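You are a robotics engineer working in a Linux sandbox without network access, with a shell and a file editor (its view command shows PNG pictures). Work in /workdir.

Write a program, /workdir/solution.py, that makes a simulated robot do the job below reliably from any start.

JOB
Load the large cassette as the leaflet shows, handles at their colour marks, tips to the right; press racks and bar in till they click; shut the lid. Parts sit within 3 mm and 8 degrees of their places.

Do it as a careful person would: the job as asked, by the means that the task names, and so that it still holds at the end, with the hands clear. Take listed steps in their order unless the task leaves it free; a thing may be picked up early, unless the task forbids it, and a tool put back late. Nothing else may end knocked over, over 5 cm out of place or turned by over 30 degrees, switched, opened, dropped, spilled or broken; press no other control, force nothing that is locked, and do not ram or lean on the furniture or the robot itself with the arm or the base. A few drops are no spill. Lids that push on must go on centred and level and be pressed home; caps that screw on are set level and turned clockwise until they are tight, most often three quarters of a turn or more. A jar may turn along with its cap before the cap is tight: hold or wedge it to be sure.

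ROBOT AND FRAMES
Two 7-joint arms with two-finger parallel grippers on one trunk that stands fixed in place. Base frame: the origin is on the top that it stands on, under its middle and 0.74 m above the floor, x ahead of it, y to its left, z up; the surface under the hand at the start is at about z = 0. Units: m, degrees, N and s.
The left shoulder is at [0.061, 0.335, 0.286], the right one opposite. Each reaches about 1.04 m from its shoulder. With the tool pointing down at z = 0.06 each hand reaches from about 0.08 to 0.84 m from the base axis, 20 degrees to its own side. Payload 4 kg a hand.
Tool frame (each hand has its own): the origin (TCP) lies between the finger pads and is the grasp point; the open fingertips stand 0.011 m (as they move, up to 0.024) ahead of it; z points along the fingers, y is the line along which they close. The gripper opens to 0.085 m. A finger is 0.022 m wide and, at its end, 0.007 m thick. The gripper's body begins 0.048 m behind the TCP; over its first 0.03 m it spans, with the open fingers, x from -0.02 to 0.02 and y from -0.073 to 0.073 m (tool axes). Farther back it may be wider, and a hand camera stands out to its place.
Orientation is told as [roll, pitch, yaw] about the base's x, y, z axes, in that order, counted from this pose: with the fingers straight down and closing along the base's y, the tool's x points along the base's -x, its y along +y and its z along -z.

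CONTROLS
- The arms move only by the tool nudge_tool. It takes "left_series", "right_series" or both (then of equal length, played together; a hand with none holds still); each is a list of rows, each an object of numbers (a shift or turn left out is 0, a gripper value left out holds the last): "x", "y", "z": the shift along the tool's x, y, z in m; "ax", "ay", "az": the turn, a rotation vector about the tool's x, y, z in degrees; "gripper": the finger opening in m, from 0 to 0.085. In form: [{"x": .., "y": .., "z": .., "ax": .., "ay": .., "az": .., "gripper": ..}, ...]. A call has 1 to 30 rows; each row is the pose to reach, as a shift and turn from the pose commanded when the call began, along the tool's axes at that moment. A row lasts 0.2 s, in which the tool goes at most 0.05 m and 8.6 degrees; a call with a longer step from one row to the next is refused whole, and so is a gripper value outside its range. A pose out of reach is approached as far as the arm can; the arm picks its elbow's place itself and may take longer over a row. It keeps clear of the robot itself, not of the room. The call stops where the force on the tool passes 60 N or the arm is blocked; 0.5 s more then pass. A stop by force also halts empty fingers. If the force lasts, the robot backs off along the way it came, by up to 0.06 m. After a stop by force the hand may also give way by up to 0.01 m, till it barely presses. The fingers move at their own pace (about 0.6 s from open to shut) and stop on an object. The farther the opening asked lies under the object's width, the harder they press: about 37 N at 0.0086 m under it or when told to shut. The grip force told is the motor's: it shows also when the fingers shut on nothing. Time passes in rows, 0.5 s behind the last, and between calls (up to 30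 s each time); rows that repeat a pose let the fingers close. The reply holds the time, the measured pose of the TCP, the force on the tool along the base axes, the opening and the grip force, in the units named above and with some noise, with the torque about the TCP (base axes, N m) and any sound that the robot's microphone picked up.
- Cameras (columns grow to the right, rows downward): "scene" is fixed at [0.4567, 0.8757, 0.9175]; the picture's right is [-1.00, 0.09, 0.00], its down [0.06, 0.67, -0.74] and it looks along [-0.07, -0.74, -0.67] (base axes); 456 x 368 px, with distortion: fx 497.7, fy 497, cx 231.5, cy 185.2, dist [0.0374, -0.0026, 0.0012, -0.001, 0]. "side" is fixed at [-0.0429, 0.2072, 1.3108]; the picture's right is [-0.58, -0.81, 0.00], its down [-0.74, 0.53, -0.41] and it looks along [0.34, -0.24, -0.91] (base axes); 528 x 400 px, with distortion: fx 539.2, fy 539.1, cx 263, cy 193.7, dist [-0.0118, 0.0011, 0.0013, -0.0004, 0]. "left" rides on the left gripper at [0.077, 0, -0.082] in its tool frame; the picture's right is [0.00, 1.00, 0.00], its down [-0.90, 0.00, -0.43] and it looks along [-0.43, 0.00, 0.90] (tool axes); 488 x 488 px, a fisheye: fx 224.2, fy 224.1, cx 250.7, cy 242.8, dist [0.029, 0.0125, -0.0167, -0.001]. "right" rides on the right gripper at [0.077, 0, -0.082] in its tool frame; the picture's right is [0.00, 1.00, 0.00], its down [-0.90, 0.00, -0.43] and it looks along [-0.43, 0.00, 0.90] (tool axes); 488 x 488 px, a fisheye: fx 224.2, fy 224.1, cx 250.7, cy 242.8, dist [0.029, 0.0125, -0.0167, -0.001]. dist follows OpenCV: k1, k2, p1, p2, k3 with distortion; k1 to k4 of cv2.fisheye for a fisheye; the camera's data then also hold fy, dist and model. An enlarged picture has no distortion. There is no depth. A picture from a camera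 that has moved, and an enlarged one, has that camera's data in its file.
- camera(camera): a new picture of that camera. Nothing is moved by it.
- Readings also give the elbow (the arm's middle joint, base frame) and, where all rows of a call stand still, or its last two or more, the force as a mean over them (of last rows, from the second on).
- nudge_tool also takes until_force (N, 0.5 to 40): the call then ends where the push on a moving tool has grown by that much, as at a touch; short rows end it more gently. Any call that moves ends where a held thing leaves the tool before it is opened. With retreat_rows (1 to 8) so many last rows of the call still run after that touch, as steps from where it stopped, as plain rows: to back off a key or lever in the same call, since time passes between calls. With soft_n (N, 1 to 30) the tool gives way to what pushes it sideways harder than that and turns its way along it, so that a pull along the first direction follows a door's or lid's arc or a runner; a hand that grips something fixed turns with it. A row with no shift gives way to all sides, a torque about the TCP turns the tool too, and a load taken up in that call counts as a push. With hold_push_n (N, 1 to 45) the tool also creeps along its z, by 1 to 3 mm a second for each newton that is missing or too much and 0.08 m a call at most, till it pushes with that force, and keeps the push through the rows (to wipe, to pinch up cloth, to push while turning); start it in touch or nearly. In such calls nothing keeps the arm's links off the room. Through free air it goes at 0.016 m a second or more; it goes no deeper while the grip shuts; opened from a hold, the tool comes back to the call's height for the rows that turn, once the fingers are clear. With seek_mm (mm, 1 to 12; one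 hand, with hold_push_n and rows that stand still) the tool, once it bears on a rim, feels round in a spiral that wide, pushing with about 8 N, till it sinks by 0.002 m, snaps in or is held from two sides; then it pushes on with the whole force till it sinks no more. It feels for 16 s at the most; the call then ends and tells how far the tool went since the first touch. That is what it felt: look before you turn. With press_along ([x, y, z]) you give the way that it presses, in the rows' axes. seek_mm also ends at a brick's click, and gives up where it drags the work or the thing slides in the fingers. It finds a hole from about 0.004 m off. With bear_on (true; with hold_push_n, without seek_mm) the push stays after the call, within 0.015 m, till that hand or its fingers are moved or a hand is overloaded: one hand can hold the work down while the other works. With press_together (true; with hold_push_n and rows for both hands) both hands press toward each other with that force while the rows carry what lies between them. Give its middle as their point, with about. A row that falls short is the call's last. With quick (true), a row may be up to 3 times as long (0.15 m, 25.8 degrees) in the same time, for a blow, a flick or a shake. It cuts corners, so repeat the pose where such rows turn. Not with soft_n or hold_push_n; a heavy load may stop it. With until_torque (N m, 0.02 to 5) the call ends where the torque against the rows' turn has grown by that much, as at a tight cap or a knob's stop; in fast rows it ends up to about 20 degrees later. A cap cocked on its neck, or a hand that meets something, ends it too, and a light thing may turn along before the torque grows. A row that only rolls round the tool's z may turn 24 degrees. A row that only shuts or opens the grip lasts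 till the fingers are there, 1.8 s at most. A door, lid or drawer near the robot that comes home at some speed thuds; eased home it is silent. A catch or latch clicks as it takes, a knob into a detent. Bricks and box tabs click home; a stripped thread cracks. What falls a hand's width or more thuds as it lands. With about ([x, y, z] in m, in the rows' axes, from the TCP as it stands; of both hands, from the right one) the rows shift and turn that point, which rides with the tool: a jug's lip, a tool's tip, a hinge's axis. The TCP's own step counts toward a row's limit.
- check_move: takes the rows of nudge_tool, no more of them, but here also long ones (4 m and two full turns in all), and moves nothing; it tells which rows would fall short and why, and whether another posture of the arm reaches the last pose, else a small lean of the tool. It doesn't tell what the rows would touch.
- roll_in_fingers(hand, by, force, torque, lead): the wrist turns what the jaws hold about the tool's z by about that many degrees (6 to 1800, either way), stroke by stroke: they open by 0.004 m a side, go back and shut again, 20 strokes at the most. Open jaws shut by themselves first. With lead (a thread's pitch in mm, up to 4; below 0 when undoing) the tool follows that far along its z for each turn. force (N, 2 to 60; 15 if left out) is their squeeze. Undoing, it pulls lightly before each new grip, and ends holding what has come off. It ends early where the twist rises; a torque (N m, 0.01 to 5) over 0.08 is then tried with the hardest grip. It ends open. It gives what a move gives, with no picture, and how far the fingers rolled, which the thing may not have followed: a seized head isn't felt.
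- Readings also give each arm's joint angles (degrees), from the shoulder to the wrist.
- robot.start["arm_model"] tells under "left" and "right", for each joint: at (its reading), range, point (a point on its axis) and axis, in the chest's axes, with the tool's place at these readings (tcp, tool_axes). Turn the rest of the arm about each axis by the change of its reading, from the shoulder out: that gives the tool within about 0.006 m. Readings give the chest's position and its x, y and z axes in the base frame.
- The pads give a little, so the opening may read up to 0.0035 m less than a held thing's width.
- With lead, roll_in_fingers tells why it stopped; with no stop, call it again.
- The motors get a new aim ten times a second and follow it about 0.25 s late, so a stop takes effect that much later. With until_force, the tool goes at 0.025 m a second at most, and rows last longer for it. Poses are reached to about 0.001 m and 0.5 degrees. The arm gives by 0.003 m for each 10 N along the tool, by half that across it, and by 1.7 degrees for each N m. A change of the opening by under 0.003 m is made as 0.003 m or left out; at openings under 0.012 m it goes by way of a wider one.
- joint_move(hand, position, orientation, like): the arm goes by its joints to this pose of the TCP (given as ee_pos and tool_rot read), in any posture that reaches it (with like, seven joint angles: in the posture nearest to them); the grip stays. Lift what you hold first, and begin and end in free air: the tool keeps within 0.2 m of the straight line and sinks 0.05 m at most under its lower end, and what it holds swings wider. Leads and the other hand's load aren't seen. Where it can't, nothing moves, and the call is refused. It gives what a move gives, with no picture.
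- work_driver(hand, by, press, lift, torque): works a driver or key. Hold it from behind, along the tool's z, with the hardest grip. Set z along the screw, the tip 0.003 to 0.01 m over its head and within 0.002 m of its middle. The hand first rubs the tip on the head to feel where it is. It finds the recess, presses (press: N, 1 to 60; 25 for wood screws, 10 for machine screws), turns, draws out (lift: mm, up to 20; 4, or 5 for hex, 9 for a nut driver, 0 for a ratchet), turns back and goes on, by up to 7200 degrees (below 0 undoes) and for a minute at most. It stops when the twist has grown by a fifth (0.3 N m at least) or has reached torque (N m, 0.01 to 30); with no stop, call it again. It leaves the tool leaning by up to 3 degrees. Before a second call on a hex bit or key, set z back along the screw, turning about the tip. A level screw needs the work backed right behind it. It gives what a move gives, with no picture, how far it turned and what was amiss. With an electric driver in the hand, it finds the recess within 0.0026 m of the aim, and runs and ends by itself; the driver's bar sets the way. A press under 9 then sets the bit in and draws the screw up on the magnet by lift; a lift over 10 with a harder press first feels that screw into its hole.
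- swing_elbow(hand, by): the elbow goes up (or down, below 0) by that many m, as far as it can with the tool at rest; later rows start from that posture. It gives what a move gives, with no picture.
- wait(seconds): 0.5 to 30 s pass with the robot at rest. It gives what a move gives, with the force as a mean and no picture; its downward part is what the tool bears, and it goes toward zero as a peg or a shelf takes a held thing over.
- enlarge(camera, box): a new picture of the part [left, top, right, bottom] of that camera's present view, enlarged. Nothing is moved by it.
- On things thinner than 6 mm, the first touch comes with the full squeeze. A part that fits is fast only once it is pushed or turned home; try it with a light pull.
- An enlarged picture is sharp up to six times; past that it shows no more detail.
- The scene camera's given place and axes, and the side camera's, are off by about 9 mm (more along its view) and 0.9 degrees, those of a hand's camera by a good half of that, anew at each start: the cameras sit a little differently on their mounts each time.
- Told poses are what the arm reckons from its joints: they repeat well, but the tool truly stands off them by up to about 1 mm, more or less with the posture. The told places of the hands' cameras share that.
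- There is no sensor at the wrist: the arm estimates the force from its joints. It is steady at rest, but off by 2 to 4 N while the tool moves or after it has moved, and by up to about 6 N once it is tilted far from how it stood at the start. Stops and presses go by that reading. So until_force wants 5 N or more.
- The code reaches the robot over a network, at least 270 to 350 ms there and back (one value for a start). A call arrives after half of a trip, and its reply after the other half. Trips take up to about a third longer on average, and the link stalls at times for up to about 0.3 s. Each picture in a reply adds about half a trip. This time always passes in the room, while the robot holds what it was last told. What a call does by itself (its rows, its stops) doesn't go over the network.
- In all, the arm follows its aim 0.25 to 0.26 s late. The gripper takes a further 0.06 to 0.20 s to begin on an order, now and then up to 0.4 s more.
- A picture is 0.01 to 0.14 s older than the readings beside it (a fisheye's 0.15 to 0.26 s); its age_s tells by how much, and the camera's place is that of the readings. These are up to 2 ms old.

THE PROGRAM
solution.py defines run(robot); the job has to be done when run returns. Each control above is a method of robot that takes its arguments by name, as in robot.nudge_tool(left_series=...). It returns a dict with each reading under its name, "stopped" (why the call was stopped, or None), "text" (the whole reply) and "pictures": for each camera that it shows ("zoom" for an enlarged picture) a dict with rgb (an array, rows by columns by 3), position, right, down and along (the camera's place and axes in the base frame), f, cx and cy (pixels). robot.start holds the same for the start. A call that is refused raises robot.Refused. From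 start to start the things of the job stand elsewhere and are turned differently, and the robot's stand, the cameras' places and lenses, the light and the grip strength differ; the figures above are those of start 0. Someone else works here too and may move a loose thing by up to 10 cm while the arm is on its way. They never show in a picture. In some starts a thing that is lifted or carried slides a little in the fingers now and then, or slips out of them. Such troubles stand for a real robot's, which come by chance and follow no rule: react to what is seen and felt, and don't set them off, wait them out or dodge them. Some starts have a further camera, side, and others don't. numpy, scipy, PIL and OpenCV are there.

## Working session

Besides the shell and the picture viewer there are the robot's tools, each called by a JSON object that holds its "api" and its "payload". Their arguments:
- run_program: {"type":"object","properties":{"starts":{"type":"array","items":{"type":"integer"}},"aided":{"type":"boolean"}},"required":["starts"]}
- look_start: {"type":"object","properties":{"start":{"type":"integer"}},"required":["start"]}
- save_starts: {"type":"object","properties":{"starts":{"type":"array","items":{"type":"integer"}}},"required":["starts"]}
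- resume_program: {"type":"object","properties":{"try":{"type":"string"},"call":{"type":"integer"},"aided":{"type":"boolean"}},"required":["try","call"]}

Start 0 reads:
time_s: 0.0
left_ee_pos: [0.5356, 0.0908, 0.2792]
left_tool_rot: [0.0, 0.0, 0.0]
left_ft_force: [0.3, 0.1, -0.1]
left_wrist_torque: [-0.01, 0.04, -0.01]
left_grip_width: 0.0852
left_grip_force: 0.1
left_joint angles: [10.3, 35.5, -31.5, 67.1, 17.8, 82.0, 140.7]
left_elbow: [0.2991, 0.293, 0.6299]
right_ee_pos: [0.5301, -0.348, 0.2538]
right_tool_rot: [-0.1, -0.1, 0.0]
right_ft_force: [0.1, -0.2, 0.0]
right_wrist_torque: [0.03, 0.01, 0.04]
right_grip_width: 0.0852
right_grip_force: 0.0
right_joint angles: [32.6, 31.9, 57.2, 86.6, -27.2, 76.3, -152.9]
right_elbow: [0.2559, -0.2142, 0.64]
chest position: [-0.0001, -0.0, 0.2858]
chest axes: [[1.0, 0.0004, 0.0], [-0.0004, 1.0, 0.0], [0.0, 0.0, 1.0]]
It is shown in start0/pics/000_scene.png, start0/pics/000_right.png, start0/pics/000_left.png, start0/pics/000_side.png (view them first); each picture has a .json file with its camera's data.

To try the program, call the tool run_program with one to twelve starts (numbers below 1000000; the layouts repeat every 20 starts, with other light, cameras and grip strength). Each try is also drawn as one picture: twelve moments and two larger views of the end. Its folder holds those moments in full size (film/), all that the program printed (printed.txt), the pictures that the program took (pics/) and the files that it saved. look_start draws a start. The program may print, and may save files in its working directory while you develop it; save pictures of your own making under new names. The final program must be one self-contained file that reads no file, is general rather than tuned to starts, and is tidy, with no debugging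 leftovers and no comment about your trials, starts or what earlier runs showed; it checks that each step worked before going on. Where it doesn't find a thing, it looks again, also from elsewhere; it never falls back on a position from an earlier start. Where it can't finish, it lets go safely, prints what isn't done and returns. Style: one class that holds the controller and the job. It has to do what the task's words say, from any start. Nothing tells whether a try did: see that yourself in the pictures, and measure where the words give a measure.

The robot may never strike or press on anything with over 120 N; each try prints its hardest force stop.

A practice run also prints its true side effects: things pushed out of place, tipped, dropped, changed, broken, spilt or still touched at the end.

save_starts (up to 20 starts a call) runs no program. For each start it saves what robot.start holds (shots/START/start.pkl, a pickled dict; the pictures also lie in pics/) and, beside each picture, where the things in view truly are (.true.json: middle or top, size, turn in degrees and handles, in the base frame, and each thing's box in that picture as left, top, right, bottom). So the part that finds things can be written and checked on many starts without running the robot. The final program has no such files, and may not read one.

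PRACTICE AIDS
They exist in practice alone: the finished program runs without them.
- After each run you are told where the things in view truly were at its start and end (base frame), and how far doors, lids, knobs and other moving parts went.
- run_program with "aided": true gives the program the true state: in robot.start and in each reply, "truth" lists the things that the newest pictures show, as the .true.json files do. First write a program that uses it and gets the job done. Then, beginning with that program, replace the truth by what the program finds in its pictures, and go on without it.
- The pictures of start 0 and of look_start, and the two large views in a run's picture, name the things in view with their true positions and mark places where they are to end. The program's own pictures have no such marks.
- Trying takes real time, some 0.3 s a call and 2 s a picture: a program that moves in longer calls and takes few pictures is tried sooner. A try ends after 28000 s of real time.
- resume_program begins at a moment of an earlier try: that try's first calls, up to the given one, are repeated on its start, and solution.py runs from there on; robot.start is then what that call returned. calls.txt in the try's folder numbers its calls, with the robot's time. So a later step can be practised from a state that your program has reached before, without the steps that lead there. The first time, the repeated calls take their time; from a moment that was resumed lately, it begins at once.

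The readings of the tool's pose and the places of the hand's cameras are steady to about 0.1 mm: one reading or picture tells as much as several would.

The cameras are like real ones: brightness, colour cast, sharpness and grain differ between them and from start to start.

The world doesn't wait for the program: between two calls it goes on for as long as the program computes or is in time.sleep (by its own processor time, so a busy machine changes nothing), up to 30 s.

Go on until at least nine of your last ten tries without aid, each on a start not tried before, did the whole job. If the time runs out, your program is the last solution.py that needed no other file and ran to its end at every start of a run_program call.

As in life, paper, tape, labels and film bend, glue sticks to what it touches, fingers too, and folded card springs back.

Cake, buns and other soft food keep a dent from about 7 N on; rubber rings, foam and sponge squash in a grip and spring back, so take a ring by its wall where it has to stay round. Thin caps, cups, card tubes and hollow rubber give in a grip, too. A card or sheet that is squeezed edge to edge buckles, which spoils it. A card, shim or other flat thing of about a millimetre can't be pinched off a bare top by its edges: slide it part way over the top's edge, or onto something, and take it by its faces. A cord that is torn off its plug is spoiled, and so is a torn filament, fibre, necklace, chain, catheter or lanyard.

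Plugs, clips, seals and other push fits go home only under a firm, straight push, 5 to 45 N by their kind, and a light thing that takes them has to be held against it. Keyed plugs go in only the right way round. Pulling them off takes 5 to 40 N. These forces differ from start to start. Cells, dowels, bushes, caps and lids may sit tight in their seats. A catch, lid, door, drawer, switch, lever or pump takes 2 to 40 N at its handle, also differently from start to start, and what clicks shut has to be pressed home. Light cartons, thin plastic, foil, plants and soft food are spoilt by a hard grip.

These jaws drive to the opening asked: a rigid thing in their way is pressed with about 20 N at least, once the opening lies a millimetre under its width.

```bash
cd /workdir; ls -laR . | head -50; cat start0/pics/*.json; nproc; free -g; python3 -c "import cv2, scipy, numpy; print(cv2.__version__, scipy.__version__, numpy.__version__)"; pip list 2>/dev/null
```

```text
.:
total 16
drwxr-xr-x  4 agent agent 4096 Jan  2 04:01 .
drwxr-xr-x 22 root  root  4096 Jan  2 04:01 ..
drwxr-xr-x  2 agent agent 4096 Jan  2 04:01 pics
drwxr-xr-x  3 agent agent 4096 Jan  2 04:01 start0

./pics:
total 8
drwxr-xr-x 2 agent agent 4096 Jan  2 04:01 .
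drwxr-xr-x 4 agent agent 4096 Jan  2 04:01 ..

./start0:
total 12
drwxr-xr-x 3 agent agent 4096 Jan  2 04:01 .
drwxr-xr-x 4 agent agent 4096 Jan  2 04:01 ..
drwxr-xr-x 2 agent agent 4096 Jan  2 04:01 pics

./start0/pics:
total 1392
drwxr-xr-x 2 agent agent   4096 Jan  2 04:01 .
drwxr-xr-x 3 agent agent   4096 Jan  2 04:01 ..
-rw-r--r-- 1 agent agent    271 Jan  1  1970 000_left.json
-rw-r--r-- 1 agent agent 378994 Jan  1  1970 000_left.png
-rw-r--r-- 1 agent agent    273 Jan  1  1970 000_right.json
-rw-r--r-- 1 agent agent 359730 Jan  1  1970 000_right.png
-rw-r--r-- 1 agent agent    274 Jan  1  1970 000_scene.json
-rw-r--r-- 1 agent agent 299676 Jan  1  1970 000_scene.png
-rw-r--r-- 1 agent agent    278 Jan  1  1970 000_side.json
-rw-r--r-- 1 agent agent 353586 Jan  1  1970 000_side.png
{"position": [0.4585, 0.0918, 0.3606], "right": [0.0006, 1.0, 0.0001], "down": [0.9023, -0.0006, 0.4311], "along": [0.4311, -0.0002, -0.9023], "f": 224.2, "cx": 250.7, "cy": 242.8, "fy": 224.1, "dist": [0.029, 0.0125, -0.0167, -0.001], "model": "fisheye", "age_s": 0.219}{"position": [0.4541, -0.3482, 0.3366], "right": [-0.0001, 1.0, -0.0002], "down": [0.9017, 0.0002, 0.4324], "along": [0.4324, -0.0002, -0.9017], "f": 224.2, "cx": 250.7, "cy": 242.8, "fy": 224.1, "dist": [0.029, 0.0125, -0.0167, -0.001], "model": "fisheye", "age_s": 0.212}{"position": [0.4567, 0.8757, 0.9175], "right": [-0.9956, 0.0942, 0.0], "down": [0.0629, 0.665, -0.7442], "along": [-0.0701, -0.7408, -0.668], "f": 497.7, "cx": 231.5, "cy": 185.2, "fy": 497.0, "dist": [0.0374, -0.0026, 0.0012, -0.001, 0], "model": "radial", "age_s": 0.014}{"position": [-0.0429, 0.2072, 1.3108], "right": [-0.5813, -0.8137, 0.0], "down": [-0.7413, 0.5295, -0.4124], "along": [0.3356, -0.2397, -0.911], "f": 539.2, "cx": 263.0, "cy": 193.7,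 "fy": 539.1, "dist": [-0.0118, 0.0011, 0.0013, -0.0004, 0], "model": "radial", "age_s": 0.029}2
               total        used        free      shared  buff/cache   available
Mem:               3           0           3           0           0           3
Swap:              0           0           0
4.12.0 1.16.1 2.3.5
```

View /workdir/start0/pics/000_scene.png

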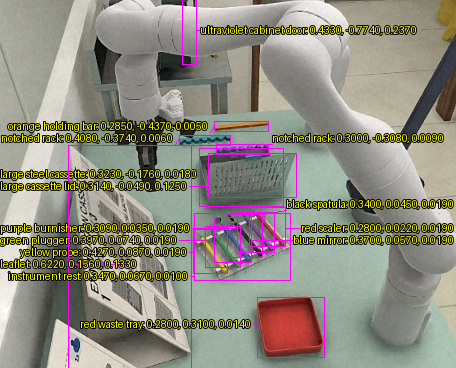

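View /workdir/start0/pics/000_right.png

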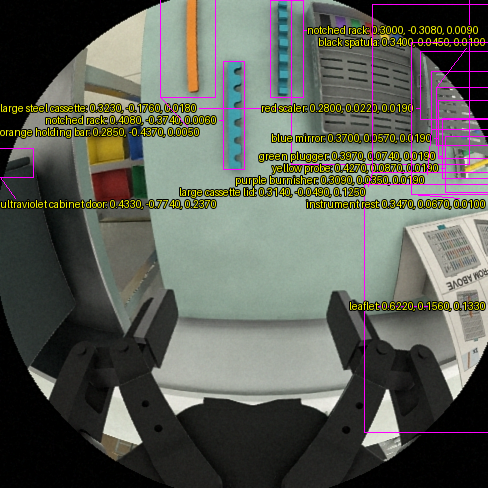

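View /workdir/start0/pics/000_left.png

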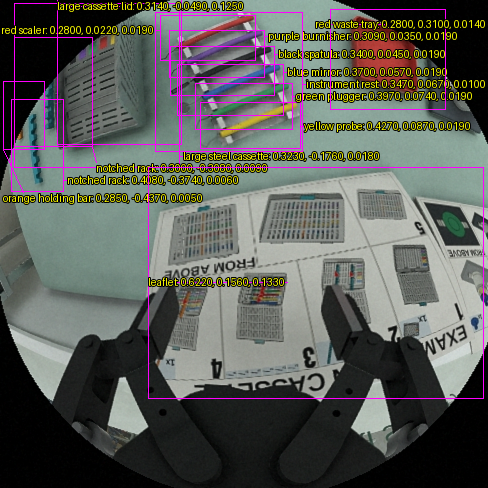

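View /workdir/start0/pics/000_side.png

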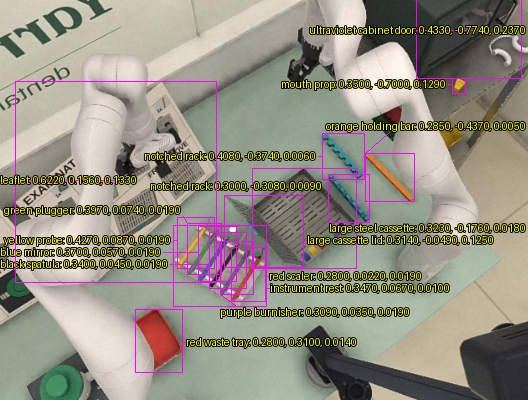

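{"api": "save_starts", "payload": {"starts": [0,1,2,3,4,5,6,7,8,9,10,11,12,13,14,15,16,17,18,19]}}

```text
shots/0: start.pkl, pics/000_scene.true.json, pics/000_right.true.json, pics/000_left.true.json, pics/000_side.true.json
shots/1: start.pkl, pics/000_scene.true.json, pics/000_right.true.json, pics/000_left.true.json, pics/000_side.true.json
shots/2: start.pkl, pics/000_scene.true.json, pics/000_right.true.json, pics/000_left.true.json, pics/000_side.true.json
shots/3: start.pkl, pics/000_scene.true.json, pics/000_right.true.json, pics/000_left.true.json, pics/000_side.true.json
shots/4: start.pkl, pics/000_scene.true.json, pics/000_right.true.json, pics/000_left.true.json, pics/000_side.true.json
shots/5: start.pkl, pics/000_scene.true.json, pics/000_right.true.json, pics/000_left.true.json, pics/000_side.true.json
shots/6: start.pkl, pics/000_scene.true.json, pics/000_right.true.json, pics/000_left.true.json, pics/000_side.true.json
shots/7: start.pkl, pics/000_scene.true.json, pics/000_right.true.json, pics/000_left.true.json, pics/000_side.true.json
shots/8: start.pkl, pics/000_scene.true.json, pics/000_right.true.json, pics/000_left.true.json, pics/000_side.true.json
shots/9: start.pkl, pics/000_scene.true.json, pics/000_right.true.json, pics/000_left.true.json, pics/000_side.true.json
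shots/10: start.pkl, pics/000_scene.true.json, pics/000_right.true.json, pics/000_left.true.json, pics/000_side.true.json
shots/11: start.pkl, pics/000_scene.true.json, pics/000_right.true.json, pics/000_left.true.json, pics/000_side.true.json
shots/12: start.pkl, pics/000_scene.true.json, pics/000_right.true.json, pics/000_left.true.json, pics/000_side.true.json
shots/13: start.pkl, pics/000_scene.true.json, pics/000_right.true.json, pics/000_left.true.json, pics/000_side.true.json
shots/14: start.pkl, pics/000_scene.true.json, pics/000_right.true.json, pics/000_left.true.json, pics/000_side.true.json
shots/15: start.pkl, pics/000_scene.true.json, pics/000_right.true.json, pics/000_left.true.json, pics/000_side.true.json
shots/16: start.pkl, pics/000_scene.true.json, pics/000_right.true.json, pics/000_left.true.json, pics/000_side.true.json
shots/17: start.pkl, pics/000_scene.true.json, pics/000_right.true.json, pics/000_left.true.json, pics/000_side.true.json
shots/18: start.pkl, pics/000_scene.true.json, pics/000_right.true.json, pics/000_left.true.json, pics/000_side.true.json
shots/19: start.pkl, pics/000_scene.true.json, pics/000_right.true.json, pics/000_left.true.json, pics/000_side.true.json
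```

```bash
cd /workdir; ls shots/0 shots/0/pics; cat shots/0/pics/000_side.true.json; echo; python3 -c "
import pickle
d=pickle.load(open('shots/0/start.pkl','rb'))
for k,v in d.items():
    if k=='pictures':
        for c,p in v.items(): print(c,{a:(b if a!='rgb' else b.shape) for a,b in p.items()})
    else: print(k,':',v)
"
```

```text
shots/0:
pics
start.pkl

shots/0/pics:
000_left.json
000_left.png
000_left.true.json
000_right.json
000_right.png
000_right.true.json
000_scene.json
000_scene.png
000_scene.true.json
000_side.json
000_side.png
000_side.true.json
{"time_s": 0.0, "things": [{"name": "large steel cassette", "centre": [0.323, -0.176, 0.018], "size": [0.204, 0.18, 0.035], "yaw": 4.0, "tilt": 0, "foot_top_z": [0.0, 0.035], "box": [252, 168, 356, 268]}, {"name": "blue mirror", "centre": [0.37, 0.057, 0.019], "size": [0.163, 0.018, 0.01], "yaw": -66.0, "tilt": 12, "foot_top_z": [0.012, 0.026], "box": [198, 226, 236, 281]}, {"name": "yellow probe", "centre": [0.427, 0.087, 0.019], "size": [0.154, 0.012, 0.01], "yaw": -66.0, "tilt": 11, "foot_top_z": [0.013, 0.025], "box": [177, 217, 214, 268]}, {"name": "red scaler", "centre": [0.28, 0.022, 0.019], "size": [0.154, 0.012, 0.01], "yaw": -66.0, "tilt": 11, "foot_top_z": [0.013, 0.025], "box": [231, 247, 265, 301]}, {"name": "green plugger", "centre": [0.397, 0.074, 0.019], "size": [0.154, 0.012, 0.01], "yaw": -66.0, "tilt": 11, "foot_top_z": [0.013, 0.025], "box": [187, 223, 221, 274]}, {"name": "purple burnisher", "centre": [0.309, 0.035, 0.019], "size": [0.154, 0.012, 0.01], "yaw": -66.0, "tilt": 11, "foot_top_z": [0.013, 0.025], "box": [220, 241, 253, 294]}, {"name": "black spatula", "centre": [0.34, 0.045, 0.019], "size": [0.161, 0.01, 0.01], "yaw": -66.0, "tilt": 11, "foot_top_z": [0.013, 0.025], "box": [209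, 232, 246, 288]}, {"name": "notched rack", "centre": [0.3, -0.308, 0.009], "size": [0.012, 0.156, 0.018], "yaw": -90.0, "tilt": 0, "foot_top_z": [0.0, 0.018], "box": [328, 174, 369, 222]}, {"name": "notched rack", "centre": [0.408, -0.374, 0.006], "size": [0.012, 0.156, 0.018], "yaw": -90.0, "tilt": 90, "foot_top_z": [0.0, 0.012], "box": [322, 133, 364, 179]}, {"name": "orange holding bar", "centre": [0.285, -0.437, 0.005], "size": [0.014, 0.172, 0.01], "yaw": -87.0, "tilt": 0, "foot_top_z": [0.0, 0.01], "box": [365, 153, 414, 201]}, {"name": "leaflet", "centre": [0.622, 0.156, 0.133], "size": [0.42, 0.193, 0.265], "yaw": -79.0, "tilt": 0, "foot_top_z": [0.0, 0.265], "box": [15, 81, 216, 282]}, {"name": "large cassette lid", "centre": [0.314, -0.049, 0.125], "handles": [[0.311, -0.012, 0.214]], "moves": "turns", "axis": [-1.0, -0.07, 0.0], "pivot": [0.316, -0.084, 0.037], "now": 112.0, "shut_open": [0.0, 112.0], "box": [224, 195, 303, 267]}, {"name": "instrument rest", "centre": [0.347, 0.067, 0.01], "size": [0.13, 0.196, 0.02], "yaw": -66.0, "tilt": 0, "foot_top_z": [0.0, 0.02], "box": [173, 225, 266, 306]}, {"name": "mouth prop", "centre": [0.35, -0.7, 0.129], "size": [0.034, 0.026, 0.018], "yaw": 110.0, "tilt": 0, "foot_top_z": [0.12, 0.138], "box": [452, 78, 465, 93]}, {"name": "red waste tray", "centre": [0.28, 0.31, 0.014], "size": [0.12, 0.12, 0.028], "yaw": -90.0, "tilt": 0, "foot_top_z": [0.0, 0.028], "box": [135, 309, 182, 372]}, {"name": "ultraviolet cabinet door", "centre": [0.433, -0.774, 0.237], "handles": [[0.396, -0.886, 0.237]], "moves": "turns", "axis": [0.0, 0.0, -1.0], "pivot": [0.43, -0.627, 0.132], "now": 0.0, "shut_open": [0.0, 110.0], "box": [416, -13, 521, 78]}]}
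stopped : None
text : time_s: 0.0
left_ee_pos: [0.5356, 0.0908, 0.2792]
left_tool_rot: [0.0, 0.0, 0.0]
left_ft_force: [0.3, 0.1, -0.1]
left_wrist_torque: [-0.01, 0.04, -0.01]
left_grip_width: 0.0852
left_grip_force: 0.1
left_joint angles: [10.3, 35.5, -31.5, 67.1, 17.8, 82.0, 140.7]
left_elbow: [0.2991, 0.293, 0.6299]
right_ee_pos: [0.5301, -0.348, 0.2538]
right_tool_rot: [-0.1, -0.1, 0.0]
right_ft_force: [0.1, -0.2, 0.0]
right_wrist_torque: [0.03, 0.01, 0.04]
right_grip_width: 0.0852
right_grip_force: 0.0
right_joint angles: [32.6, 31.9, 57.2, 86.6, -27.2, 76.3, -152.9]
right_elbow: [0.2559, -0.2142, 0.64]
chest position: [-0.0001, -0.0, 0.2858]
chest axes: [[1.0, 0.0004, 0.0], [-0.0004, 1.0, 0.0], [0.0, 0.0, 1.0]]
time_s : 0.0
left_ee_pos : [0.5356, 0.0908, 0.2792]
left_tool_rot : [0.0, 0.0, 0.0]
left_ft_force : [0.3, 0.1, -0.1]
left_wrist_torque : [-0.01, 0.04, -0.01]
left_grip_width : 0.0852
left_grip_force : 0.1
left_joint angles : [10.3, 35.5, -31.5, 67.1, 17.8, 82.0, 140.7]
left_elbow : [0.2991, 0.293, 0.6299]
right_ee_pos : [0.5301, -0.348, 0.2538]
right_tool_rot : [-0.1, -0.1, 0.0]
right_ft_force : [0.1, -0.2, 0.0]
right_wrist_torque : [0.03, 0.01, 0.04]
right_grip_width : 0.0852
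right_grip_force : 0.0
right_joint angles : [32.6, 31.9, 57.2, 86.6, -27.2, 76.3, -152.9]
right_elbow : [0.2559, -0.2142, 0.64]
chest position : [-0.0001, -0.0, 0.2858]
chest axes : [[1.0, 0.0004, 0.0], [-0.0004, 1.0, 0.0], [0.0, 0.0, 1.0]]
scene {'position': array([0.4567, 0.8757, 0.9175]), 'right': array([-0.9956,  0.0942,  0.    ]), 'down': array([ 0.0629,  0.665 , -0.7442]), 'along': array([-0.0701, -0.7408, -0.668 ]), 'f': 497.7, 'cx': 231.5, 'cy': 185.2, 'fy': 497.0, 'dist': array([ 0.0374, -0.0026,  0.0012, -0.001 ,  0.    ]), 'model': 'radial', 'age_s': 0.014, 'rgb': (368, 456, 3)}
right {'position': array([ 0.4541, -0.3482,  0.3366]), 'right': array([-1.e-04,  1.e+00, -2.e-04]), 'down': array([9.017e-01, 2.000e-04, 4.324e-01]), 'along': array([ 4.324e-01, -2.000e-04, -9.017e-01]), 'f': 224.2, 'cx': 250.7, 'cy': 242.8, 'fy': 224.1, 'dist': array([ 0.029 ,  0.0125, -0.0167, -0.001 ]), 'model': 'fisheye', 'age_s': 0.212, 'rgb': (488, 488, 3)}
left {'position': array([0.4585, 0.0918, 0.3606]), 'right': array([6.e-04, 1.e+00, 1.e-04]), 'down': array([ 9.023e-01, -6.000e-04,  4.311e-01]), 'along': array([ 4.311e-01, -2.000e-04, -9.023e-01]), 'f': 224.2, 'cx': 250.7, 'cy': 242.8, 'fy': 224.1, 'dist': array([ 0.029 ,  0.0125, -0.0167, -0.001 ]), 'model': 'fisheye', 'age_s': 0.219, 'rgb': (488, 488, 3)}
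side {'position': array([-0.0429,  0.2072,  1.3108]), 'right': array([-0.5813, -0.8137,  0.    ]), 'down': array([-0.7413,  0.5295, -0.4124]), 'along': array([ 0.3356, -0.2397, -0.911 ]), 'f': 539.2, 'cx': 263.0, 'cy': 193.7, 'fy': 539.1, 'dist': array([-0.0118,  0.0011,  0.0013, -0.0004,  0.    ]), 'model': 'radial', 'age_s': 0.029, 'rgb': (400, 528, 3)}
arm_model : {'left': {'at': [10.26, 35.47, -31.5, 67.1, 17.81, 82.01, 140.7], 'range': [[-175.0, 175.0], [-126.0, 126.0], [-175.0, 175.0], [2.0, 145.0], [-175.0, 175.0], [-117.0, 117.0], [-175.0, 175.0]], 'point': [[0.06, 0.33, -0.1283], [0.061, 0.3353, 0.0], [0.1822, 0.3198, 0.1714], [0.2987, 0.2932, 0.3447], [0.4547, 0.1575, 0.3177], [0.5357, 0.0909, 0.303], [0.5356, 0.0907, 0.1355]], 'axis': [[0.0, 0.0, -1.0], [0.1781, 0.984, 0.0], [0.571, -0.1033, 0.8144], [0.5706, 0.7632, -0.3032], [0.7659, -0.6278, -0.1388], [0.6339, 0.7735, -0.0003], [0.0001, -0.0004, -1.0]], 'slides': [False, False, False, False, False, False, False], 'tcp': [0.5356, 0.0906, -0.0065], 'tool_axes': [[-1.0, 0.0006, -0.0001], [0.0006, 1.0, -0.0004], [0.0001, -0.0004, -1.0]]}, 'right': {'at': [32.65, 31.9, 57.24, 86.62, -27.2, 76.29, -152.89], 'range': [[-175.0, 175.0], [-126.0, 126.0], [-175.0, 175.0], [2.0, 145.0], [-175.0, 175.0], [-117.0, 117.0], [-175.0, 175.0]], 'point': [[0.06, -0.33, -0.1283], [0.0629, -0.3345, 0.0], [0.1599, -0.2799, 0.1786], [0.2555, -0.2146, 0.3544], [0.4378, -0.3015, 0.3025], [0.5296, -0.3482, 0.2776], [0.5299, -0.3482, 0.1101]], 'axis': [[0.0, 0.0, 1.0], [-0.5395, 0.842, 0.0], [-0.4449, -0.2851, -0.849], [0.3093, 0.8407, -0.4444], [-0.8652, 0.4427, 0.2354], [0.4555, 0.8902, -0.0002], [-0.0014, 0.0009, 1.0]], 'slides': [False, False, False, False, False, False, False], 'tcp': [0.5301, -0.3484, -0.0319], 'tool_axes': [[-1.0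, -0.0003, -0.0014], [-0.0003, 1.0, -0.0009], [0.0014, -0.0009, -1.0]]}}
```

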